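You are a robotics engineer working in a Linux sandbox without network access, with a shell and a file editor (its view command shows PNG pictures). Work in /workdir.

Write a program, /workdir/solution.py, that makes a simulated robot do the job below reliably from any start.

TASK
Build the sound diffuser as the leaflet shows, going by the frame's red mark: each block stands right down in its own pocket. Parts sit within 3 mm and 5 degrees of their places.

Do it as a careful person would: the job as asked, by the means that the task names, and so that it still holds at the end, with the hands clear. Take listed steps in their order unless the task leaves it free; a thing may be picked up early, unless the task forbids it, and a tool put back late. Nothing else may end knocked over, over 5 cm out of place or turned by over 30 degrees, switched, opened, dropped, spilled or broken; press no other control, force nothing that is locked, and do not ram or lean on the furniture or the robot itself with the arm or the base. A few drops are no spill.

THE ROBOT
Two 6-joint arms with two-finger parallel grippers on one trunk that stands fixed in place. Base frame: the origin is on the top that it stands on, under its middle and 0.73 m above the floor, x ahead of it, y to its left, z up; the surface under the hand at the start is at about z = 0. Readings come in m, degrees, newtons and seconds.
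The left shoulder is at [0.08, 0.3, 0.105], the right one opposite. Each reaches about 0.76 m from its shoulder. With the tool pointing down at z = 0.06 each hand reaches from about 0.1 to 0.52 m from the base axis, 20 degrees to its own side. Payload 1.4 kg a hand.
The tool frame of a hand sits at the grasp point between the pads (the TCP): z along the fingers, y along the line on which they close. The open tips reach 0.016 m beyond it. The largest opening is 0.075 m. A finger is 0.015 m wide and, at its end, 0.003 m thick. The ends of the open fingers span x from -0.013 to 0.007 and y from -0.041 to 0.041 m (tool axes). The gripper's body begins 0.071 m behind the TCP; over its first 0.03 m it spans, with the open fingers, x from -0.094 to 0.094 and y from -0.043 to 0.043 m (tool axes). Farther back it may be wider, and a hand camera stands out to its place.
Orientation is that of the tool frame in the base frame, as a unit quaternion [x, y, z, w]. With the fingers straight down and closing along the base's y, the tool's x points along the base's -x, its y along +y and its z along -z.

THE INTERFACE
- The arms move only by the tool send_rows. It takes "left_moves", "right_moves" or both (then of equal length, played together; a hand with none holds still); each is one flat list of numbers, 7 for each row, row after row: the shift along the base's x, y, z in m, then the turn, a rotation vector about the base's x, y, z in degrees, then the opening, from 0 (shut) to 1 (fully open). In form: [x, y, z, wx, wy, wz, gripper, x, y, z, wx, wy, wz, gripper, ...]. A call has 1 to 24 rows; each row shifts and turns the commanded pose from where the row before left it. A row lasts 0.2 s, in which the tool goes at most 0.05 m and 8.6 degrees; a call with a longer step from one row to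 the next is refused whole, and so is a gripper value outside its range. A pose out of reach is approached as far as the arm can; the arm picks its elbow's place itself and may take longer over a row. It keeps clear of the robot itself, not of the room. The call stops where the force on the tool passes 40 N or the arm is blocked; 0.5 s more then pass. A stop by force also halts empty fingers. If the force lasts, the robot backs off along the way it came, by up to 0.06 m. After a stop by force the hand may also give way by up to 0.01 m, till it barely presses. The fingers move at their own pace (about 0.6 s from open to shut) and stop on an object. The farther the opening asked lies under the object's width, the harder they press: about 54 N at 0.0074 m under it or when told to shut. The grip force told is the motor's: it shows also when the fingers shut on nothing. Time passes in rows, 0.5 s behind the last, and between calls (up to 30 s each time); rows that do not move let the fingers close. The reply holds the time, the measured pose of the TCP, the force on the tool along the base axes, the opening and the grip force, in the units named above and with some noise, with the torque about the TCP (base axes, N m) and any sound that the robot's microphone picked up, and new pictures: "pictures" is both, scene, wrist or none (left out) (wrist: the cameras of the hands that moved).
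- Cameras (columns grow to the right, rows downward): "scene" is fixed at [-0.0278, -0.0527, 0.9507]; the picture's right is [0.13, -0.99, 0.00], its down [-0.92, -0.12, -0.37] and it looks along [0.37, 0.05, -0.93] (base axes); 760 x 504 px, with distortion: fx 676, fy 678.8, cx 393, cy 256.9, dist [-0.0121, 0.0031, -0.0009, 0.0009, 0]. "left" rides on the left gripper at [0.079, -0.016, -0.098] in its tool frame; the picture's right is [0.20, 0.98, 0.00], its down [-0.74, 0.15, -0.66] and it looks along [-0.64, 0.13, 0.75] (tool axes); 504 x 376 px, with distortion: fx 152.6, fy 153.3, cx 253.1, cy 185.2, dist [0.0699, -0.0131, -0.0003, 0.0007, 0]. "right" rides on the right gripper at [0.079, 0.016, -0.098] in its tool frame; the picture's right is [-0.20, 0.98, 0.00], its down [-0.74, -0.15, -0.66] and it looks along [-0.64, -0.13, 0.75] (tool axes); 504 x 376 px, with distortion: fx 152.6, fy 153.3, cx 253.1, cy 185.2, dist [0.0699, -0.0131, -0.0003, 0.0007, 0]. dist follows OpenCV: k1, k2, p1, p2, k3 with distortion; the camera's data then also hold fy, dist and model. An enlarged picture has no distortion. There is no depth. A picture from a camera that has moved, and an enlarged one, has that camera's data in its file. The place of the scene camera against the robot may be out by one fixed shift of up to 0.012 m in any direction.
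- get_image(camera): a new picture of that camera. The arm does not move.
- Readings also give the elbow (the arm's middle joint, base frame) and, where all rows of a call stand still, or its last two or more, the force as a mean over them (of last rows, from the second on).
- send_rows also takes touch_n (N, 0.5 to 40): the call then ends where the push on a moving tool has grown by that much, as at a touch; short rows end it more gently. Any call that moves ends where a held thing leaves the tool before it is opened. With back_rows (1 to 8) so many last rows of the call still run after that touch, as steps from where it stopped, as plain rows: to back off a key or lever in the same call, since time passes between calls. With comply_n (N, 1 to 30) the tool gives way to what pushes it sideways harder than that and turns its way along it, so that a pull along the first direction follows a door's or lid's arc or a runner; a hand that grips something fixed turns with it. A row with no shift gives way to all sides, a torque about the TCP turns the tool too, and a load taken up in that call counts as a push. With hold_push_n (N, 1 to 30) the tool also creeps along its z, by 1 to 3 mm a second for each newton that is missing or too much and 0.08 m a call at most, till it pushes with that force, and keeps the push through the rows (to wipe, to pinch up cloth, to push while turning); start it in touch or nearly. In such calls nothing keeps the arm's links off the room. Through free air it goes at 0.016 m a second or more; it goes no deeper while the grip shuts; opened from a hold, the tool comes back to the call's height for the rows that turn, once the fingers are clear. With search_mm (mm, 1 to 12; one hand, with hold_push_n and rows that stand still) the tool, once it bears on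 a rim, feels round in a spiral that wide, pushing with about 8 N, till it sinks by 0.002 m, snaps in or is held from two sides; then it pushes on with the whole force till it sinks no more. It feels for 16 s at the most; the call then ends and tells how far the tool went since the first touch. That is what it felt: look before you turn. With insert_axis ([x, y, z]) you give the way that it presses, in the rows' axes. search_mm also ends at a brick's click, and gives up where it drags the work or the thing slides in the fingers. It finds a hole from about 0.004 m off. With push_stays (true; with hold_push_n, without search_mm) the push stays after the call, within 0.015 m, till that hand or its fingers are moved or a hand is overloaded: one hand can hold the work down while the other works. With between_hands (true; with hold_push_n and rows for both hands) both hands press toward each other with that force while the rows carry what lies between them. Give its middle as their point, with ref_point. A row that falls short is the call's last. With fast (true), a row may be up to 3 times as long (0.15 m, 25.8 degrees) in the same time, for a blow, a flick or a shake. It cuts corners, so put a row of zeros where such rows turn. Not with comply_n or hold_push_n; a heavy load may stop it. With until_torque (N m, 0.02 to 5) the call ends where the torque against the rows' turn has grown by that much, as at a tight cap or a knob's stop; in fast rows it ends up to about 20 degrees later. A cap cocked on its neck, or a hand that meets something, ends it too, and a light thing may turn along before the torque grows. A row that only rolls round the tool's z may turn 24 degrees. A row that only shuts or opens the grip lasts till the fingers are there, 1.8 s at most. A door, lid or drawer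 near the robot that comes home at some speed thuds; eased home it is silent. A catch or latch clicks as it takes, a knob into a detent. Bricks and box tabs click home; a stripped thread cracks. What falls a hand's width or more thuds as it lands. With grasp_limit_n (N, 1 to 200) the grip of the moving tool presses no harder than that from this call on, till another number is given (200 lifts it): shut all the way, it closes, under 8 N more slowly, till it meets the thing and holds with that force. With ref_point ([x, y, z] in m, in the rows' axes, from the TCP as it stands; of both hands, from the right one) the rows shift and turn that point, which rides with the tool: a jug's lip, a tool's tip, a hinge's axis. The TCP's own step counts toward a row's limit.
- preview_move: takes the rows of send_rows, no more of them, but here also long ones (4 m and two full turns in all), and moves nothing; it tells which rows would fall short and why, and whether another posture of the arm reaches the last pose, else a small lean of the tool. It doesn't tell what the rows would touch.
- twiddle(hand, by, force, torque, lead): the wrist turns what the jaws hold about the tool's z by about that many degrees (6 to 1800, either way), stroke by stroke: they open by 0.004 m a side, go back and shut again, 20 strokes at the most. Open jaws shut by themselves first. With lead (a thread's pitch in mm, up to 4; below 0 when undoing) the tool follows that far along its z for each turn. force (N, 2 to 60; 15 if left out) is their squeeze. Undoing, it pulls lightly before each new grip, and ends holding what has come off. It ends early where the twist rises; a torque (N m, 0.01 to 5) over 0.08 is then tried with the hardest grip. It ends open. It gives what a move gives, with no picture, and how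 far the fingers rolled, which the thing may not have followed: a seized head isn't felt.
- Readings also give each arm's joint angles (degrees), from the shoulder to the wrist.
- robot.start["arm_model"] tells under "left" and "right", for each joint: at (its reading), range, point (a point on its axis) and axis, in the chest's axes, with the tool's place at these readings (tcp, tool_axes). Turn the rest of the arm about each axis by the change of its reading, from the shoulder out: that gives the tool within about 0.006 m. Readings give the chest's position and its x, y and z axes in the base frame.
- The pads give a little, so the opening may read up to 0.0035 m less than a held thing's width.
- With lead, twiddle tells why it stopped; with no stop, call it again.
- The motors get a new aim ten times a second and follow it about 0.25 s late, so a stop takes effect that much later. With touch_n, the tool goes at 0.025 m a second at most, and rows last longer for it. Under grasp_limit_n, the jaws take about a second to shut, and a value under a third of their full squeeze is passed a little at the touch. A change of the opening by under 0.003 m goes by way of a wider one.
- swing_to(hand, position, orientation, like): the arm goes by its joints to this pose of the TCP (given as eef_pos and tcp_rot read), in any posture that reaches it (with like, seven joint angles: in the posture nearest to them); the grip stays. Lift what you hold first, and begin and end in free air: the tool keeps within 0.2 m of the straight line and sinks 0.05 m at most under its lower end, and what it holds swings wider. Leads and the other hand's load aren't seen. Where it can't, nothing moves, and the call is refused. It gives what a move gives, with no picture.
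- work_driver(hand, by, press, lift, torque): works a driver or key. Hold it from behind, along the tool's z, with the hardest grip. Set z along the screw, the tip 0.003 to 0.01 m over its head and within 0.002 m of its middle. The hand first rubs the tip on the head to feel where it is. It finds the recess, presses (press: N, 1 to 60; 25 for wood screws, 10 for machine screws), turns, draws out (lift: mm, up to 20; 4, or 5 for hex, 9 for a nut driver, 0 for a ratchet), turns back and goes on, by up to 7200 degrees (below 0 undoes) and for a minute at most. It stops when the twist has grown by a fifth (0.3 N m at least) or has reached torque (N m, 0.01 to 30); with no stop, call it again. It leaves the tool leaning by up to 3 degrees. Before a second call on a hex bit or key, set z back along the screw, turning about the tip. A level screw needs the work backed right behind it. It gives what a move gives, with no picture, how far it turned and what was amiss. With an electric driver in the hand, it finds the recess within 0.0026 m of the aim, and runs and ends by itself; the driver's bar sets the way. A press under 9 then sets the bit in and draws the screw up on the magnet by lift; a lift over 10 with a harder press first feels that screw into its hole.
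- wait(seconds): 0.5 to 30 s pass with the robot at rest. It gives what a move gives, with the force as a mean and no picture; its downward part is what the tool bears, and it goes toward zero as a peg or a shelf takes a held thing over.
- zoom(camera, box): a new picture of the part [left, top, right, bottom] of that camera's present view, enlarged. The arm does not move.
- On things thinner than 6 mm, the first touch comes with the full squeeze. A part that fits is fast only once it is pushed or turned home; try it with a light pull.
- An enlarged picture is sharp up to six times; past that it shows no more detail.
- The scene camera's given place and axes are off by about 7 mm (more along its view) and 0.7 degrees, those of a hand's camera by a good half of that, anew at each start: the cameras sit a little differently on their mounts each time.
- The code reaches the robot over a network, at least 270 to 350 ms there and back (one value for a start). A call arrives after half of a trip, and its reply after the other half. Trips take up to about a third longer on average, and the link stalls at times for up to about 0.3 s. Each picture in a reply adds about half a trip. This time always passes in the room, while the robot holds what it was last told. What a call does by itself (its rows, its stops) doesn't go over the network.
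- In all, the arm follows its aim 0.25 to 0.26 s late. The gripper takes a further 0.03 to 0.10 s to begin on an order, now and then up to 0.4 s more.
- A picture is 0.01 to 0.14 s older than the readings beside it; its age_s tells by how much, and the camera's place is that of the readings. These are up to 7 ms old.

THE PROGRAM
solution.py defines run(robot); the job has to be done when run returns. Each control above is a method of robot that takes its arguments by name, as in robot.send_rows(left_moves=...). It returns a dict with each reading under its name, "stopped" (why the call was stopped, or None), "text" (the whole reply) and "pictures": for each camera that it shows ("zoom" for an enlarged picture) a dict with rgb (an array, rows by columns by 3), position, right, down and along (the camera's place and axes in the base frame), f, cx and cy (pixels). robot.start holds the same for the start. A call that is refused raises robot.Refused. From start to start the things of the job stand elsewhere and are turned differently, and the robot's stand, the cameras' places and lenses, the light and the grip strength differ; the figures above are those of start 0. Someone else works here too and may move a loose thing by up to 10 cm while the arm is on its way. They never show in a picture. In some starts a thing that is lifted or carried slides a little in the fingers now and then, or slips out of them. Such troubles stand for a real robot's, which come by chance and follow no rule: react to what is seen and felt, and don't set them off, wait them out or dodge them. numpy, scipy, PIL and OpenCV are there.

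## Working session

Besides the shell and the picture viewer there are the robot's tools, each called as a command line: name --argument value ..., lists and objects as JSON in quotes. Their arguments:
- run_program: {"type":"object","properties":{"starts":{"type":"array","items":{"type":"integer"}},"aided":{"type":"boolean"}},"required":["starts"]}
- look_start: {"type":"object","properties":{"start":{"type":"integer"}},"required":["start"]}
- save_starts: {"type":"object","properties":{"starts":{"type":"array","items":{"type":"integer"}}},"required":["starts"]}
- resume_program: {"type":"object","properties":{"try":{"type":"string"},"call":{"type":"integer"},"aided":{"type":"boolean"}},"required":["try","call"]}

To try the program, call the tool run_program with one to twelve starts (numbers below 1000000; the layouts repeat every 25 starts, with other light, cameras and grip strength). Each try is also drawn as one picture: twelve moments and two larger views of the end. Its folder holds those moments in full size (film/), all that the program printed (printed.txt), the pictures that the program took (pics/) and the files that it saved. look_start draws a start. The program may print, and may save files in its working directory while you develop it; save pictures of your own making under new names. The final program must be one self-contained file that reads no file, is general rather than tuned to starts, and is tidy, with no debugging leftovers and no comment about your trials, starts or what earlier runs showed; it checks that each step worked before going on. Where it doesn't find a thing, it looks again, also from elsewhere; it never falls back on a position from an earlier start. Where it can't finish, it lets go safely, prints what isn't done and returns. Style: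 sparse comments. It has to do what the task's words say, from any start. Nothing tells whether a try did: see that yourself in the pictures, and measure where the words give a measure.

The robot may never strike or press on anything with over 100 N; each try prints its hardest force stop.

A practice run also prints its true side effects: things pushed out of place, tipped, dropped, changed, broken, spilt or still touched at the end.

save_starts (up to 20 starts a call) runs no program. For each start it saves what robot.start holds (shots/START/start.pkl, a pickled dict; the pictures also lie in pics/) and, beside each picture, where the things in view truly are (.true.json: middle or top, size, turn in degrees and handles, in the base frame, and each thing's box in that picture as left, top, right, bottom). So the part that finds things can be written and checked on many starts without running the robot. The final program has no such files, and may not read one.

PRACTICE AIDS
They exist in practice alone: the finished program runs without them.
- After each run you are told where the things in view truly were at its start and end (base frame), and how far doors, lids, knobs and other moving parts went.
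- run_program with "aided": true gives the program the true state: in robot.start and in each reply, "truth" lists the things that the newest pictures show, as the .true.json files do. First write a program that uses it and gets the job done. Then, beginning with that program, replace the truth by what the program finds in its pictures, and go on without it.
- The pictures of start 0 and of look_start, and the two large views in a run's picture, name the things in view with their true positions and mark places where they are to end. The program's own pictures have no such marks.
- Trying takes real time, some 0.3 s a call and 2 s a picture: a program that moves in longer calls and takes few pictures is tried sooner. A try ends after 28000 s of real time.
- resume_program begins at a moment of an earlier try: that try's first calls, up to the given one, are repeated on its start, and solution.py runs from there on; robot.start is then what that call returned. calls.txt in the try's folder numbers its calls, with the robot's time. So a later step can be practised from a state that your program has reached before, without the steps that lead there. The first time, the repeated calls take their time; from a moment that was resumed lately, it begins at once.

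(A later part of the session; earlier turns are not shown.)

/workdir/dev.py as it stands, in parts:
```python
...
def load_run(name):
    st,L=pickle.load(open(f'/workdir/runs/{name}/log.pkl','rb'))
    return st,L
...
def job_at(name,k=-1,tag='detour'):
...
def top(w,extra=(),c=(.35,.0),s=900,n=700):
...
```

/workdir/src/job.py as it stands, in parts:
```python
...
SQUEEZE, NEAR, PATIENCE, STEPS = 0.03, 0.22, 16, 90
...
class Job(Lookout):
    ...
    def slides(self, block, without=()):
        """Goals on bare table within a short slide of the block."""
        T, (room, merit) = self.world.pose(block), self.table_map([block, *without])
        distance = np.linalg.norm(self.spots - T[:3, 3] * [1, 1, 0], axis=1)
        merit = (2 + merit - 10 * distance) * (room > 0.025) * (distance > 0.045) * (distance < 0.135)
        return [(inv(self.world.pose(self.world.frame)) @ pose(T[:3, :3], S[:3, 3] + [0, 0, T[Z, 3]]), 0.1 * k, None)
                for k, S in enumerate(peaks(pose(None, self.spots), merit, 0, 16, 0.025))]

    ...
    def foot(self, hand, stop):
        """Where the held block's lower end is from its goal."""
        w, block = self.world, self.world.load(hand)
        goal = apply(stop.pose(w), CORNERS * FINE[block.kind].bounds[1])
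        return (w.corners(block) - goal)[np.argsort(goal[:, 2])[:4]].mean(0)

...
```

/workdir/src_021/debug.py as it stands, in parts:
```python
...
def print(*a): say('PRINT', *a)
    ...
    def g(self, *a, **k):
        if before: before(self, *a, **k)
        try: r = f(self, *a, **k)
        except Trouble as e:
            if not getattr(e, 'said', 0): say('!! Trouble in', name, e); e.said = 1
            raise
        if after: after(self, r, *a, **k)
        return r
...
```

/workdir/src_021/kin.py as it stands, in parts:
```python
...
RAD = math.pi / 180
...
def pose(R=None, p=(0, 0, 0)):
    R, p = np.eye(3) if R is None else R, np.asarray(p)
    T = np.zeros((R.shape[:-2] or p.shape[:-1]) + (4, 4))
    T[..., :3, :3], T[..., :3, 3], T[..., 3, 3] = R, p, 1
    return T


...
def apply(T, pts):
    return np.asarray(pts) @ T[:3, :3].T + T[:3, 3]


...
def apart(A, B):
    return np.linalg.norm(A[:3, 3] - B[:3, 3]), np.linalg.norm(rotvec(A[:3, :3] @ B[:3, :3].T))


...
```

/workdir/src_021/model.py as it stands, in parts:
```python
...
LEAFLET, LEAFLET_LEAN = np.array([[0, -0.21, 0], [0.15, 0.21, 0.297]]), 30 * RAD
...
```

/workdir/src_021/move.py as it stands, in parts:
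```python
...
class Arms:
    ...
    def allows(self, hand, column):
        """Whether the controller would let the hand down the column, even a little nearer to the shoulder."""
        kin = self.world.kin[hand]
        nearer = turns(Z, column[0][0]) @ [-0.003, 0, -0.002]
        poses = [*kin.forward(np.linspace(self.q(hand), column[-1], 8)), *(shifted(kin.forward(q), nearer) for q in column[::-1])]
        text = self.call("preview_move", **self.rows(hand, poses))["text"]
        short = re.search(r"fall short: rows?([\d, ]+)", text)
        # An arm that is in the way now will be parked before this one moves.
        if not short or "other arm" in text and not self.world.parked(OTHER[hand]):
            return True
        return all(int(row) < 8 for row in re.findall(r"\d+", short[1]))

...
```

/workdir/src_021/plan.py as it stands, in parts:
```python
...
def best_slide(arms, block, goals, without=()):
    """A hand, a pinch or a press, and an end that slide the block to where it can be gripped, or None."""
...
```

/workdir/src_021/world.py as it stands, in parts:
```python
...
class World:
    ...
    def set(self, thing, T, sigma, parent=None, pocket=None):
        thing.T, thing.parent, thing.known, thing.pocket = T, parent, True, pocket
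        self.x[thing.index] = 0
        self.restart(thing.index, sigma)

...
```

View /workdir/runs/022_start121/film.png

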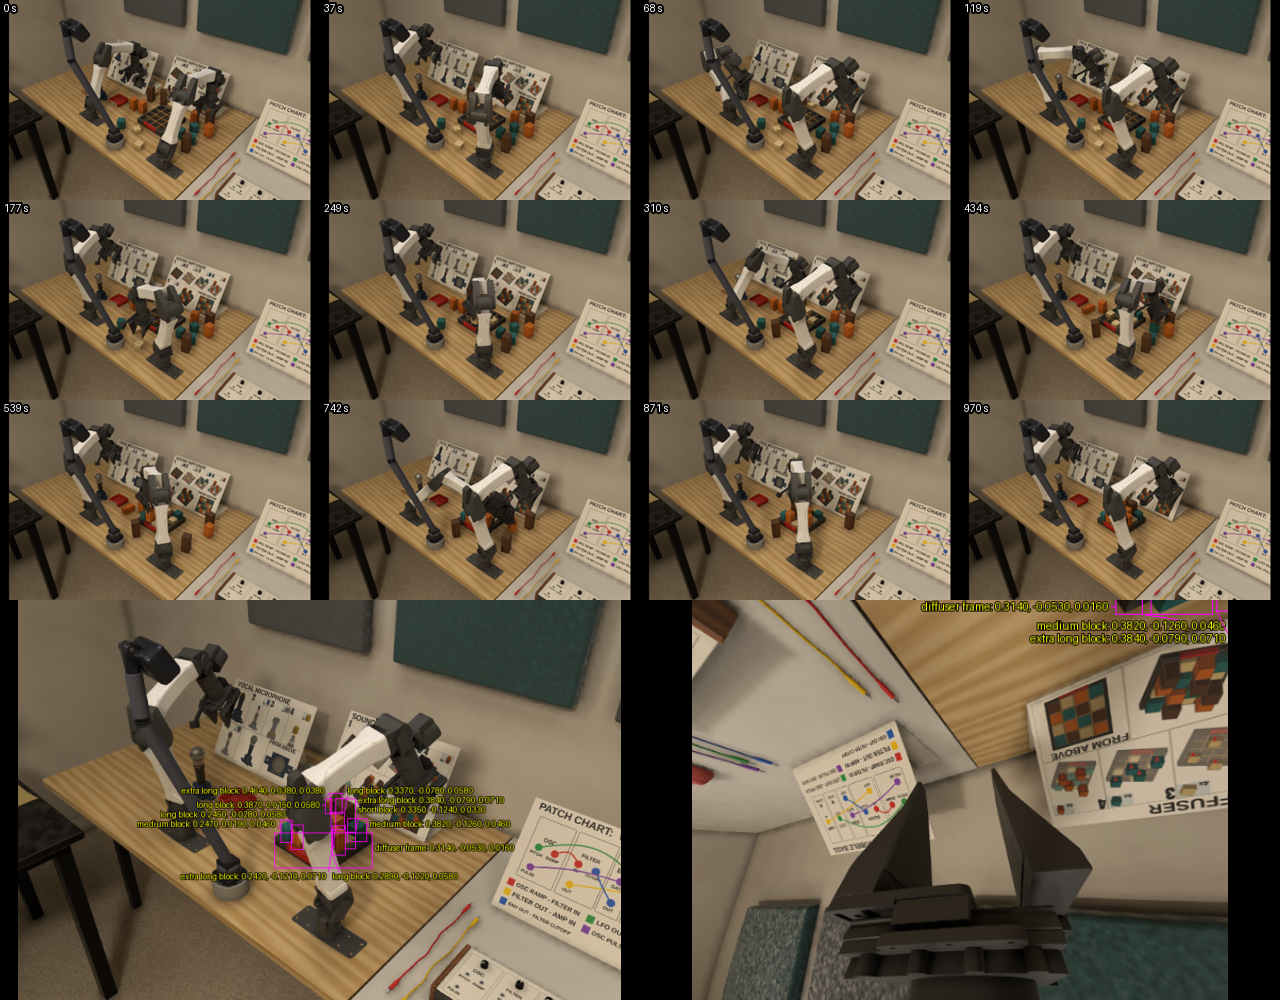

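```bash
cd /workdir && grep -n "^PICK\|^PLACE\|^PRINT\|^DETOUR\|^FORGET\|^SEARCH\|detour\|^SLID\|see b15" runs/022_start121/log.txt | head -62 | tail -42 | cut -c1-150; cat > t69.py <<'E'
exec(open('dev.py').read())
st,L=load_run(sys.argv[1]); last=set()
for l in L:
    if l[0]=='call':
        for t in l[4].get('truth') or []:
            c=np.array(t['centre'])
            if t['name']==sys.argv[2] and eval(sys.argv[3]):
                k=tuple(np.round(c*1000).tolist())
                if k not in last: last.add(k); print(l[1],k,t.get('size'),t.get('yaw'))
E
python3 t69.py 022_start121 "extra long block" "c[0]>.42 and c[1]>-.05"; sed -n 500,526p runs/022_start121/log.txt | cut -c1-190
```

```text
231:      see b15 True 0.19/0.36 0.32/0.60 [11.1, 3.7, 0.2] [-0.1, 0.0, 4.8]
233:PICK left b1 [411.0, 186.0, 15.0] lean 0 q [-21.0, 31.0, 86.0, 64.0, 0.0, 28.0] cost 0.2 cpu 59
243:PLACE (2, 0) q [-53.0, 30.0, 84.0, 68.0, 0.0, 34.0] cost 1.7
269:PICK left b7 [126.0, 92.0, 28.0] lean 10 q [-71.0, -11.0, 131.0, 52.0, -2.0, -22.0] cost 0.0 cpu 62
280:PLACE (1, 1) q [-48.0, 37.0, 67.0, 70.0, -7.0, -51.0] cost 0
306:PICK right b5 [289.0, -222.0, 28.0] lean 10 q [18.0, -6.0, 126.0, 50.0, 1.0, 13.0] cost 0.0 cpu 64
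317:PLACE (0, 3) q [27.0, 21.0, 92.0, 59.0, 4.0, 29.0] cost 0
340:PICK right b4 [375.0, -255.0, 27.0] lean 20 q [10.0, 3.0, 118.0, 43.0, 11.0, 35.0] cost 0.2 cpu 67
350:PLACE (2, 2) q [47.0, 5.0, 111.0, 50.0, 14.0, 47.0] cost 0
376:PICK right b6 [291.0, -301.0, 28.0] lean 0 q [4.0, 1.0, 121.0, 59.0, -1.0, -26.0] cost 0.2 cpu 70
386:PLACE (3, 0) q [54.0, 27.0, 83.0, 70.0, -1.0, 56.0] cost 0
409:PICK right b10 [319.0, 109.0, 40.0] lean 20 q [60.0, 43.0, 55.0, 69.0, 15.0, 52.0] cost 0.2 cpu 72
414:FORGET b8 [286.0, 177.0, 40.0]
416:PRINT long block: a block is not where it was
419:SEARCH [0.28557603 0.17707546 0.04010319]
429:PICK right b11 [446.0, -206.0, 40.0] lean 10 q [14.0, 27.0, 81.0, 62.0, -0.0, 3.0] cost 0.0 cpu 75
440:PLACE (3, 1) q [56.0, 12.0, 97.0, 63.0, -6.0, -31.0] cost 0
465:PICK right b9 [398.0, -338.0, 40.0] lean 20 q [-6.0, 5.0, 110.0, 45.0, 1.0, 5.0] cost 0.2 cpu 78
475:PLACE (0, 0) q [46.0, 34.0, 66.0, 66.0, 14.0, 46.0] cost 0
501:PICK right b10 [319.0, 109.0, 40.0] lean 20 q [56.0, 41.0, 60.0, 64.0, -14.0, -39.0] cost 0.2 cpu 81
511:PLACE (2, 3) q [34.0, -2.0, 113.0, 57.0, -17.0, -52.0] cost 0
514:PRINT long block: stopped in row 7 (right hand): the held thing left the tool; the commanded pose is now the measured one
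515:FORGET b10 [322.0, 107.0, 128.0]
518:SEARCH [0.32175003 0.10695409 0.12768473]
523:      see b15 False 0.14/0.07 0.23/0.25 [0.0, 0.0, 0.0] [0.0, -0.0, 0.0]
524:FORGET b15 [489.0, 57.0, 53.0]
544:      see b15 True 0.80/0.77 [2.1, 0.5, -3.7] [3.5, 0.4, -0.3]
546:PICK left b10 [315.0, 98.0, 40.0] lean 20 q [-35.0, 5.0, 110.0, 53.0, 15.0, 42.0] cost 0.2 cpu 99
556:PLACE (2, 3) q [-59.0, 40.0, 58.0, 67.0, 11.0, 26.0] cost 0
559:PRINT long block: stopped in row 7 (left hand): the held thing left the tool; the commanded pose is now the measured one
560:FORGET b10 [317.0, 94.0, 130.0]
563:SEARCH [0.31683967 0.09383361 0.12996254]
571:PICK left b10 [312.0, 105.0, 40.0] lean 30 q [-29.0, -1.0, 118.0, 45.0, 24.0, 45.0] cost 0.6 cpu 101
581:PLACE (2, 3) q [-57.0, 30.0, 76.0, 51.0, 17.0, 26.0] cost 0
608:DETOUR [('b8', [261.0, 180.0, 21.0])]
609:   detour b8
610:PICK left b8 [261.0, 180.0, 21.0] lean 64 q [-22.0, 34.0, 93.0, 80.0, 6.0, -17.0] cost 2.3 cpu 104
620:PLACE [370.0, -250.0, 40.0] q [-68.0, 46.0, 74.0, 4.0, -33.0, -25.0] cost 0.0
633:PICK right b8 [371.0, -251.0, 40.0] lean 0 q [5.0, 16.0, 97.0, 67.0, -1.0, 35.0] cost 0.2 cpu 105
644:PLACE (1, 2) q [35.0, 26.0, 80.0, 75.0, -1.0, 37.0] cost 0.8
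647:PRINT long block: stopped in row 9 (right hand): the held thing left the tool; the commanded pose is now the measured one
648:FORGET b8 [369.0, -174.0, 137.0]
1 (473.0, 74.0, 53.0) [0.042, 0.042, 0.105] 38.0
142 (455.0, 39.0, 40.0) [0.042, 0.042, 0.105] -2.0
307 (459.0, 38.0, 39.0) [0.042, 0.042, 0.105] -2.0
308 (461.0, 38.0, 39.0) [0.042, 0.042, 0.105] -2.0
310 (462.0, 38.0, 38.0) [0.042, 0.042, 0.105] -2.0
312 (463.0, 38.0, 38.0) [0.042, 0.042, 0.105] -2.0
313 (464.0, 38.0, 38.0) [0.042, 0.042, 0.105] -2.0
SEATED b9 True [0.4, 0.5, -0.2] [-0.1, -0.1]
PICK right b10 [319.0, 109.0, 40.0] lean 20 q [56.0, 41.0, 60.0, 64.0, -14.0, -39.0] cost 0.2 cpu 81
  #320 t584 r 17   tcp [322.0, 102.0, 136.0] miss [2.0, -0.3, -0.2] F [0.3, -0.1, -0.1] gap 0.0554 
  #321 look r f 376 drift [1.1, 0.1, -0.2]
      see frame None [-0.0, 0.0, 0.0] [0.0, 0.0, -0.0]
  #322 t586 r 3   tcp [319.0, 102.0, 104.0] miss [-1.5, 0.2, -1.9] F [4.0, 5.2, 1.9] gap 0.0554 
  #323 look r f 473 drift [0.8, 0.2, -0.6]
      see frame None [0.0, 0.0, 0.0] [-0.0, 0.0, -0.0]
  #324 t588 r 3 {'touch_n': 12}  tcp [319.0, 102.0, 87.0] miss [-1.2, 0.3, 0.6] F [0.4, 0.6, 0.1] gap 0.0554 
  #325 t590 r 2 {'touch_n': 12}  tcp [319.0, 102.0, 75.0] miss [-0.9, 0.3, -1.3] F [2.0, 2.1, 1.2] gap 0.0554 
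  #326 t591 r 3   tcp [319.0, 103.0, 77.0] miss [-0.2, 0.4, 1.9] F [0.6, -0.7, -0.5] gap 0.0413 
PLACE (2, 3) q [34.0, -2.0, 113.0, 57.0, -17.0, -52.0] cost 0
  #327 t594 r 18  stopped in row 7 (right hand): the held thing left the tool; the commanded pose is now the measured one tcp [322.0, 100.0, 164.0] miss [27.8, 226.8, 2.3] F [-1.0, -1.3, 0.5
!! Trouble in travel stopped in row 7 (right hand): the held thing left the tool; the commanded pose is now the measured one
PRINT long block: stopped in row 7 (right hand): the held thing left the tool; the commanded pose is now the measured one
FORGET b10 [322.0, 107.0, 128.0]
  #328 t595 r 3   tcp [321.0, 99.0, 159.0] miss [-1.1, -0.6, -5.0] F [-0.9, 0.1, -1.2] gap 0.0554 
  #329 t597 r 5   tcp [321.0, 99.0, 187.0] miss [0.1, -0.3, -1.7] F [2.7, 3.6, 2.3] gap 0.0554 
SEARCH [0.32175003 0.10695409 0.12768473]
  #330 t601 r 19   tcp [295.0, -363.0, 273.0] miss [-1.5, 1.2, 3.7] F [1.0, -0.5, 1.1] gap 0.0554 
  #331 t604 l 12   tcp [407.0, 41.0, 290.0] miss [-0.8, 1.0, 0.2] F [-1.6, 2.0, -2.1] gap 0.0493 
  #332 look l f 360 drift [-0.0, -0.1, -1.0]
      see frame True 0.54/0.92 0.53/0.93 [1.9, -0.3, 0.3] [-0.0, -0.2, 0.1]
      see b15 False 0.14/0.07 0.23/0.25 [0.0, 0.0, 0.0] [0.0, -0.0, 0.0]
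FORGET b15 [489.0, 57.0, 53.0]
  #334 t615 l 40   tcp [277.0, 104.0, 372.0] miss [1.0, -1.8, 2.0] F [0.2, -0.2, 0.4] gap 0.0493 
  #335 look l f 526 drift [-0.2, 0.9, -0.4]
```

```bash
cd /workdir && sed -n 168,236p runs/022_start121/log.txt | cut -c1-200; sed -n 405,428p runs/022_start121/log.txt | cut -c1-200;  python3 t69.py 022_start121 "long block" "c[0]<.35 and c[1]>.06" | head
```

```text
      see b2 True 0.71/0.80 0.78/0.81 0.77/0.81 [0.0, 0.0, -0.0] [0.1, -0.0, -0.1]
      see frame True 0.68/0.75 0.69/0.74 [1.7, -0.2, -0.0] [0.4, 0.0, -0.1]
    => foot [-0.01, 0.68, 1.53] tilt [0.4, -0.5] yaw -0.2 held [1.4, 0.3, 18.7]
  #110 t257 r 3   tcp [249.0, -78.0, 53.0] miss [-0.9, -0.3, -0.1] F [-0.2, 0.4, -0.2] gap 0.049 foot [-0.8, 0.25, 1.42] tilt [0.2, -0.3] yaw -0.2
  #111 t259 r 7   tcp [250.0, -77.0, 101.0] miss [0.8, 0.4, -1.8] F [-0.3, 0.9, -0.9] gap 0.049 
  #112 look r f 327 drift [1.2, -0.3, -0.1]
      see frame True 0.70/0.81 0.72/0.81 [0.5, -0.3, 1.0] [0.1, -0.3, -0.1]
SEATED b2 True [-0.2, -0.0, -0.3] [0.1, 0.0]
DETOUR [('b1', [528.0, 197.0, 14.0])]
   detour b13
PICK left b13 [454.0, 163.0, 53.0] lean 10 q [-18.0, 32.0, 68.0, 73.0, -5.0, -39.0] cost 0.0 cpu 55
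  #117 t269 r 21   tcp [296.0, -361.0, 272.0] miss [-0.3, 2.2, 0.4] F [-0.7, 0.2, -0.1] gap 0.049 
  #118 t272 l 10   tcp [446.0, 164.0, 161.0] miss [-2.2, 2.0, -0.6] F [-1.1, -0.3, -0.2] gap 0.055 
  #119 look l f 378 drift [-0.5, 0.2, 0.0]
      see frame None [0.0, 0.0, 0.0] [-0.0, -0.0, -0.0]
  #120 t274 l 3   tcp [449.0, 161.0, 132.0] miss [0.9, -0.4, -0.0] F [3.0, -2.3, 1.2] gap 0.055 
  #121 look l f 582 drift [-0.4, -0.1, -0.2]
      see frame None [0.0, 0.0, -0.0] [0.0, -0.0, 0.0]
  #122 t276 l 3 {'touch_n': 12}  tcp [447.0, 161.0, 108.0] miss [-0.6, -0.8, -3.6] F [-1.4, 1.1, -0.4] gap 0.055 
  #123 t277 l 2 {'touch_n': 12}  tcp [449.0, 161.0, 105.0] miss [1.1, -0.5, 2.5] F [1.4, -1.4, 0.3] gap 0.055 
  #124 t278 l 3   tcp [449.0, 162.0, 104.0] miss [0.0, 0.4, -0.4] F [2.4, -0.1, 1.2] gap 0.0413 
PLACE [130.0, -30.0, 53.0] q [-76.0, 13.0, 94.0, 67.0, -7.0, -51.0] cost 0.0
  #125 t284 l 24   tcp [128.0, -27.0, 126.0] miss [2.0, 0.7, -2.3] F [0.2, -0.5, -1.3] gap 0.0413 
  #126 look l f 350 drift [-0.3, 0.4, -0.2]
      see b13 True 0.87/0.83 [0.8, 0.2, 0.5] [0.3, -0.3, 0.3]
      see frame True 0.61/0.93 0.67/0.90 [0.8, 1.6, 0.1] [-0.1, -0.0, 0.1]
    =>  held [3.4, 0.4, 51.2]
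  #127 t286 l 2 {'touch_n': 12}  tcp [125.0, -28.0, 123.0] miss [0.1, -0.5, 1.5] F [1.5, -1.2, -0.3] gap 0.0413 
  #128 t287 l 2 {'touch_n': 12}  tcp [124.0, -27.0, 111.0] miss [-1.1, -0.1, 0.0] F [-0.1, -0.9, -0.3] gap 0.0413 
  #129 t288 l 2 {'touch_n': 7}  tcp [124.0, -27.0, 105.0] miss [-0.8, 0.7, 5.1] F [0.7, -0.8, 3.6] gap 0.0413 
  #130 t290 l 3   tcp [124.0, -26.0, 105.0] miss [0.1, 0.4, 0.0] F [0.9, -1.0, 1.0] gap 0.0493 
  #131 t292 l 7   tcp [125.0, -28.0, 152.0] miss [0.6, -1.8, -2.3] F [-0.7, 3.0, -2.1] gap 0.0493 
  #132 look l f 392 drift [-0.3, 0.9, -0.1]
      see frame None [0.0, -0.0, -0.0] [-0.0, -0.0, -0.0]
DETOUR [('b1', [528.0, 197.0, 14.0])]
   detour b1
PICK left b1 [528.0, 197.0, 14.0] lean 26 q [-16.0, 37.0, 76.0, 45.0, -8.0, 13.0] cost 0.9 cpu 57
SLIDE to [410.0, 150.0, 14.0]
  #134 t295 l 3   tcp [126.0, -28.0, 151.0] miss [0.2, -0.9, 0.2] F [-0.7, 1.0, 0.1] gap 0.0 
  #135 t299 l 18   tcp [537.0, 198.0, 100.0] miss [-0.3, 1.1, -5.6] F [1.3, -0.7, 1.5] gap 0.0 
  #136 look l f 254 drift [-0.4, 0.4, -0.2]
      see frame None [0.0, 0.0, -0.0] [-0.0, -0.0, -0.0]
  #137 t301 l 3   tcp [539.0, 196.0, 80.0] miss [1.7, -0.8, 3.6] F [3.9, -2.1, 1.0] gap 0.0 
  #138 look l f 504 drift [-0.7, -0.9, -0.9]
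      see frame None [0.0, 0.0, 0.0] [-0.0, 0.0, -0.0]
  #139 t304 l 3 {'touch_n': 12}  tcp [537.0, 197.0, 59.0] miss [0.1, 0.6, 2.9] F [0.3, 0.0, 1.2] gap 0.0 
  #140 t305 l 2 {'touch_n': 12}  tcp [537.0, 197.0, 49.0] miss [-0.2, 0.0, 2.8] F [0.0, -0.7, 0.4] gap 0.0 
  #141 t310 l 25 {'hold_push_n': 4, 'insert_axis': [0, 0, -1]}  tcp [551.0, 197.0, 47.0] miss [14.2, 0.3, -2.7] F [1.1, -0.1, 3.4] gap 0.0 
  #142 t316 l 23 {'hold_push_n': 4, 'insert_axis': [0, 0, -1]}  tcp [442.0, 140.0, 18.0] miss [9.7, -9.8, -29.1] F [0.0, 1.5, 3.2] gap 0.0 
  #143 t318 l 5   tcp [416.0, 152.0, 25.0] miss [-26.3, 11.6, -21.8] F [-0.4, 1.1, -1.2] gap 0.0 
  #144 t319 l 5   tcp [417.0, 151.0, 56.0] miss [0.1, -0.6, 0.6] F [-1.9, 1.3, -0.9] gap 0.0 
  #145 t321 l 5   tcp [416.0, 150.0, 86.0] miss [-0.1, -1.7, -0.0] F [0.6, -0.4, 0.8] gap 0.0 
FORGET b1 [408.0, 152.0, 14.0]
SLID False [408.0, 152.0, 14.0]
SEARCH [0.407711   0.15151988 0.01434399]
  #146 t326 l 22   tcp [480.0, 124.0, 196.0] miss [-0.6, -1.2, 4.0] F [-1.2, 0.7, 0.1] gap 0.0 
  #147 look l f 359 drift [-0.1, 0.9, -0.1]
      see frame None [0.0, 0.0, -0.0] [0.0, 0.0, -0.0]
      see b8 True 0.15/0.12 0.47/0.76 [-24.5, 4.2, 1.2] [0.0, 0.3, 4.6]
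      see b15 True 0.13/0.25 0.36/0.70 [-1.5, -21.5, 0.3] [-0.1, -0.1, -1.6]
  #149 t336 l 41   tcp [378.0, 188.0, 157.0] miss [2.2, -0.1, -1.7] F [-0.2, 0.1, 0.2] gap 0.0 
  #150 look l f 290 drift [0.3, 0.4, -0.2]
      see frame True 0.59/0.95 0.60/0.95 [-0.6, 0.9, 0.5] [0.0, 0.3, 0.1]
      see b15 True 0.19/0.36 0.32/0.60 [11.1, 3.7, 0.2] [-0.1, 0.0, 4.8]
FOUND 16 faint [] leaflets [[526.0, -70.0], [466.0, 451.0]]
PICK left b1 [411.0, 186.0, 15.0] lean 0 q [-21.0, 31.0, 86.0, 64.0, 0.0, 28.0] cost 0.2 cpu 59
  #153 t344 l 22   tcp [406.0, 191.0, 95.0] miss [-2.5, 0.4, 1.6] F [-1.6, 0.1, -0.8] gap 0.0554 
  #154 look l f 388 drift [-0.1, 0.5, -0.1]
      see frame None [0.0, 0.0, 0.0] [0.0, 0.0, -0.0]
  #259 t486 r 7   tcp [247.0, 20.0, 121.0] miss [-0.1, 0.5, -0.9] F [-1.2, -1.0, -0.3] gap 0.0493 
  #260 look r f 389 drift [0.0, -0.0, 0.1]
      see frame True 0.69/0.92 0.71/0.92 [-0.4, -0.0, 0.8] [-0.2, 0.0, -0.0]
SEATED b6 True [0.2, -0.1, -0.2] [0.0, -0.0]
PICK right b10 [319.0, 109.0, 40.0] lean 20 q [60.0, 43.0, 55.0, 69.0, 15.0, 52.0] cost 0.2 cpu 72
  #263 t490 r 6   tcp [314.0, 109.0, 138.0] miss [0.9, 1.1, 2.1] F [-0.7, -1.4, -0.8] gap 0.055 
  #264 look r f 380 drift [0.2, 0.1, -0.4]
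      see frame True 0.71/0.92 0.72/0.92 [0.6, 0.3, -0.2] [0.1, -0.0, 0.2]
      see b8 False 0.13/0.13 0.41/0.38 [-0.0, -0.0, 0.0] [-0.0, 0.0, -0.0]
FORGET b8 [286.0, 177.0, 40.0]
!! Trouble in pick a block is not where it was
PRINT long block: a block is not where it was
  #265 t492 r 3   tcp [314.0, 110.0, 138.0] miss [0.0, -0.2, 0.4] F [-0.8, -2.3, 0.0] gap 0.055 
  #266 t494 r 7   tcp [314.0, 109.0, 185.0] miss [-0.5, -0.2, -3.1] F [-0.2, -0.3, -0.6] gap 0.055 
SEARCH [0.28557603 0.17707546 0.04010319]
  #267 t498 r 18   tcp [296.0, -365.0, 271.0] miss [-0.5, -2.2, 0.7] F [0.0, -0.3, 1.1] gap 0.055 
  #269 t506 l 31   tcp [314.0, 173.0, 232.0] miss [-1.7, -1.1, -1.7] F [1.1, -0.8, 0.2] gap 0.0493 
  #270 look l f 367 drift [-0.1, 1.0, -0.3]
      see frame None [-0.0, 0.0, -0.0] [0.0, 0.0, -0.0]
  #271 t509 l 9   tcp [297.0, 41.0, 248.0] miss [0.7, -1.0, 1.6] F [-0.7, 0.7, 1.1] gap 0.0493 
  #272 look l f 346 drift [-0.9, 0.3, -0.6]
      see frame True 0.71/0.81 0.71/0.81 [1.0, 0.7, 0.2] [0.1, -0.1, 0.1]
      see b1 True 0.62/0.54 [-0.2, 0.2, -0.1] [-0.1, -0.0, -0.0]
FOUND 16 faint [] leaflets [[526.0, -70.0], [466.0, 451.0]]
1 (313.0, 108.0, 40.0) [0.042, 0.042, 0.08] -83.0
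1 (300.0, 172.0, 40.0) [0.042, 0.042, 0.08] -98.0
142 (282.0, 175.0, 45.0) [0.042, 0.042, 0.08] -98.0
143 (255.0, 179.0, 21.0) [0.042, 0.042, 0.08] -98.0
326 (313.0, 108.0, 41.0) [0.042, 0.042, 0.08] -83.0
327 (310.0, 97.0, 40.0) [0.042, 0.042, 0.08] -83.0
354 (306.0, 103.0, 40.0) [0.042, 0.042, 0.08] -83.0
```

```bash
cd /workdir && grep -h -A14 "^SLIDE" runs/019_*/log.txt runs/02*/log.txt | grep "hold_push\|^SLIDE\|touch_n" | awk '/^SLIDE/{if(p&&h)print p; p=$0; h=0; next} /hold_push/{h=1} {sub(/\{[^}]*\}/,""); sub(/gap.*/,""); p=p"\n"$0} END{if(h)print p}' | cut -c1-130 | grep -v " l 3  " | head -70; cat > t70.py <<'E'
exec(open('dev.py').read())
j,w,st,L=job_at('022_start122'); b=w.blocks[0]; T=w.pose(b)
print([np.round(apply(S,LEAFLET*[0,1,0])*1000) for S in w.leaflets],T[:3,3],w.foot('left'))
import collections
print(collections.Counter(re.sub(r'[-\d.]+','#',l[4]['text'])[:150] for l in L[-400:] if l[0]=='call' and l[2]=='preview_move'))
G=j.slides(b); print(len(G),[np.round((w.pose(w.frame)@g[0])[:2,3]*1000).tolist() for g in G])
near=[o for o in w.blocks if not o.pocket and o is not b and apart(w.pose(o),T)[0]<NEAR]; print([(o.kind,np.round(w.pose(o)[:3,3]*1000)) for o in near])
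for without in ([],near,[o for o in w.blocks if not o.pocket and o is not b]):
    t=time.time(); m=best_slide(j.arms,b,j.slides(b,without),without); print(len(without),m and (m[0],m[1].gap,m[1].q/RAD,m[2].pose(w)[:3,3]),time.time()-t)
cv2.imwrite('m.png',top(w,c=(.4,.1),s=1200)[...,::-1])
E
python3 t70.py
```

```text
SLIDE to [210.0, 276.0, 28.0]
  #187 t305 l 2  TOUCH tcp [156.0, 285.0, 74.0] miss [0.5, 0.0, 5.1] F [0.2, 0.3, 0.1] 
  #188 t311 l 25   tcp [156.0, 285.0, 73.0] miss [0.3, -0.1, -1.0] F [0.7, -0.7, 7.2] 
  #189 t314 l 10   tcp [183.0, 283.0, 72.0] miss [-22.0, 7.3, -0.8] F [-3.9, -1.0, 4.5] 
SLIDE to [310.0, -144.0, 29.0]
  #554 t952 r 3   tcp [308.0, -27.0, 87.0] miss [-0.7, 1.0, 1.2] F [1.3, -0.4, 1.0] 
  #555 t953 r 2   tcp [309.0, -28.0, 74.0] miss [-0.1, 0.5, 1.0] F [0.9, 0.8, 0.2] 
  #556 t959 r 25   tcp [310.0, -23.0, 66.0] miss [0.9, 4.6, -7.9] F [-1.3, -1.2, 4.8] 
SLIDE to [110.0, -16.0, 26.0]
  #441 t780 r 3   tcp [214.0, -37.0, 78.0] miss [-0.7, -2.5, -0.6] F [-1.1, -2.1, -1.9] 
  #442 t782 r 2   tcp [215.0, -35.0, 66.0] miss [0.5, 0.1, 0.5] F [-0.7, -0.5, 0.3] 
  #443 t788 r 25   tcp [216.0, -35.0, 64.0] miss [0.7, 0.2, -2.6] F [-0.7, 0.6, 5.2] 
  #444 t792 r 18   tcp [118.0, -14.0, 32.0] miss [-0.9, -0.4, -31.7] F [-1.1, -0.5, 0.8] 
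SLIDE to [150.0, 213.0, 28.0]
  #197 t359 l 2  TOUCH tcp [145.0, 290.0, 73.0] miss [0.1, 0.7, 4.5] F [0.1, 0.2, 1.0] 
  #198 t364 l 25   tcp [145.0, 290.0, 73.0] miss [0.1, 0.1, -0.5] F [0.6, -2.4, 7.3] 
  #199 t368 l 14   tcp [155.0, 225.0, 63.0] miss [0.7, 2.4, -9.0] F [-0.3, 0.7, -0.2] 
SLIDE to [150.0, 213.0, 28.0]
  #211 t384 l 2  TOUCH tcp [144.0, 288.0, 73.0] miss [-0.0, -0.6, 4.2] F [0.6, 0.3, -0.1] 
  #212 t390 l 25   tcp [144.0, 288.0, 72.0] miss [0.5, 0.3, -0.6] F [-0.4, -0.1, 5.2] 
  #213 t393 l 14   tcp [154.0, 223.0, 63.0] miss [-1.0, 2.3, -9.7] F [0.0, 0.8, 0.7] 
SLIDE to [130.0, 193.0, 28.0]
  #225 t410 l 2   tcp [145.0, 291.0, 72.0] miss [0.5, 0.5, 3.4] F [0.5, 0.0, 4.5] 
  #226 t416 l 25   tcp [145.0, 290.0, 72.0] miss [-0.1, -0.2, -0.2] F [0.4, -0.1, 5.8] 
  #227 t420 l 17   tcp [137.0, 204.0, 65.0] miss [-0.3, 1.7, -6.9] F [0.6, 1.6, 0.6] 
SLIDE to [270.0, 213.0, 28.0]
  #495 t862 l 2   tcp [265.0, 81.0, 74.0] miss [-0.2, 0.1, -0.0] F [0.6, 0.2, 2.2] 
  #496 t867 l 25   tcp [267.0, 82.0, 65.0] miss [1.9, 1.2, -9.6] F [0.2, 0.9, 5.1] 
SLIDE to [430.0, 257.0, 15.0]
  #162 t318 l 2   tcp [561.0, 279.0, 48.0] miss [3.4, 0.7, 6.4] F [-0.2, 0.0, 2.3] 
  #163 t323 l 25   tcp [572.0, 278.0, 41.0] miss [10.4, -0.2, -6.7] F [-1.2, -1.0, 4.3] 
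  #164 t329 l 23   tcp [471.0, 254.0, 40.0] miss [24.9, -2.1, -1.5] F [2.9, 1.5, 3.9] 
SLIDE to [350.0, -163.0, 27.0]
  #466 t797 r 3   tcp [372.0, -44.0, 84.0] miss [-0.4, 2.2, 0.9] F [2.3, 1.2, 0.3] 
  #467 t799 r 2   tcp [373.0, -47.0, 70.0] miss [1.1, -1.4, 0.0] F [0.2, 0.9, 0.8] 
  #468 t804 r 25   tcp [381.0, -41.0, 61.0] miss [7.8, 6.5, -8.8] F [-1.6, -0.7, 2.8] 
SLIDE to [450.0, 173.0, 15.0]
  #120 t233 l 2   tcp [576.0, 195.0, 47.0] miss [3.1, 1.1, 4.3] F [0.4, -1.5, 1.8] 
  #121 t238 l 25   tcp [588.0, 195.0, 41.0] miss [12.0, -0.3, -5.3] F [-0.6, 0.1, 4.3] 
  #122 t243 l 22   tcp [489.0, 167.0, 41.0] miss [18.5, -5.3, -0.6] F [2.5, 0.4, 5.6] 
SLIDE to [150.0, -87.0, 27.0]
  #439 t735 r 3   tcp [261.0, -109.0, 83.0] miss [-0.0, -2.1, 1.3] F [-0.7, 0.1, 0.6] 
  #440 t737 r 2   tcp [261.0, -107.0, 69.0] miss [0.3, 0.3, 0.6] F [-0.1, 0.2, 0.0] 
  #441 t742 r 25   tcp [262.0, -107.0, 61.0] miss [0.7, -0.4, -8.1] F [-0.9, -0.8, 4.9] 
SLIDE to [250.0, 53.0, 29.0]
  #483 t826 r 3   tcp [299.0, -16.0, 86.0] miss [-0.1, -0.6, 3.4] F [0.5, -0.5, 0.0] 
  #484 t828 r 3   tcp [299.0, -15.0, 68.0] miss [-0.3, -0.2, -0.8] F [1.4, 2.2, 0.9] 
  #485 t834 r 25   tcp [300.0, -16.0, 60.0] miss [1.2, -0.8, -7.9] F [-1.4, 0.3, 4.9] 
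  #486 t837 r 15   tcp [254.0, 46.0, 38.0] miss [1.9, -1.3, -21.7] F [-0.6, -1.5, 0.1] 
SLIDE to [190.0, -263.0, 28.0]
  #180 t357 r 3   tcp [149.0, -301.0, 81.0] miss [-0.2, -0.0, -0.7] F [-0.5, 0.8, 0.8] 
  #181 t358 r 2  TOUCH tcp [148.0, -301.0, 72.0] miss [-0.8, -0.3, 3.9] F [-1.5, -0.6, -0.9] 
  #182 t364 r 25   tcp [149.0, -301.0, 71.0] miss [0.5, 0.2, -1.0] F [0.4, -0.4, 6.8] 
  #183 t367 r 10   tcp [168.0, -282.0, 71.0] miss [-19.4, -12.8, -1.6] F [-1.1, -1.6, 5.1] 
SLIDE to [170.0, -243.0, 28.0]
  #200 t383 r 3   tcp [150.0, -298.0, 82.0] miss [0.0, -0.6, -0.3] F [0.2, -0.6, 0.9] 
  #201 t385 r 2  TOUCH tcp [150.0, -297.0, 72.0] miss [-0.6, -0.1, 2.6] F [0.0, -0.1, 1.5] 
  #202 t391 r 25   tcp [150.0, -297.0, 71.0] miss [0.7, 0.6, -0.7] F [1.8, -1.0, 4.8] 
  #203 t393 r 10   tcp [154.0, -257.0, 71.0] miss [-7.9, -4.7, -0.3] F [-0.4, -1.8, 4.5] 
SLIDE to [430.0, 202.0, 15.0]
  #165 t344 l 2   tcp [556.0, 257.0, 47.0] miss [3.8, -0.9, 5.8] F [0.1, 0.5, 2.9] 
  #166 t350 l 25   tcp [571.0, 256.0, 42.0] miss [14.8, -0.9, -4.5] F [1.1, 0.3, 3.7] 
  #167 t355 l 23   tcp [469.0, 210.0, 41.0] miss [15.4, -1.2, -0.9] F [2.5, 1.3, 5.1] 
SLIDE to [190.0, 263.0, 28.0]
  #178 t330 l 2  TOUCH tcp [150.0, 313.0, 73.0] miss [-1.8, 0.6, 4.1] F [0.0, -0.7, -0.1] 
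  #179 t336 l 25   tcp [150.0, 314.0, 72.0] miss [0.3, 0.7, -0.9] F [0.4, -1.3, 6.2] 
  #180 t338 l 11   tcp [168.0, 283.0, 72.0] miss [-18.6, 10.4, 0.0] F [-2.2, 1.5, 6.6] 
SLIDE to [190.0, 263.0, 28.0]
  #192 t354 l 2   tcp [152.0, 311.0, 72.0] miss [-0.9, 0.4, 3.3] F [1.1, -0.9, 3.1] 
  #193 t359 l 25   tcp [152.0, 311.0, 72.0] miss [0.0, 0.0, -0.4] F [0.6, -0.2, 5.8] 
[array([[ 514., -237.,    0.],
       [ 523.,  183.,    0.]]), array([[467., 290.,   0.],
       [462., 710.,   0.]])] [0.58  0.241 0.015] [0.06 0.3  0.  ]
Counter({'every row is in reach': 3, 'right hand would fall short: row #, #, #, #, #, #, #, #, #, # (row #: the arm would meet the other arm; short by # m and # degrees; no clear posture r': 1, 'left hand would fall short: row #, #, #, #, #, #, #, #, # (row #: the arm would meet the other arm; short by # m and # degrees; another posture of the': 1, 'left hand would fall short: row #, #, #, #, #, #, #, #, #, # (row #: the arm would meet the other arm; short by # m and # degrees; no clear posture re': 1})
1 [[470.0, 218.0]]
[(3, array([377., 231.,  53.])), (3, array([466., 168.,  52.]))]
0 None 0.034060001373291016
2 None 0.25831007957458496
12 ('left', 0, array([-13.113,  34.098,  88.373,  18.633, -30.074, -32.843]), array([0.45 , 0.218, 0.015])) 0.259998083114624
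```

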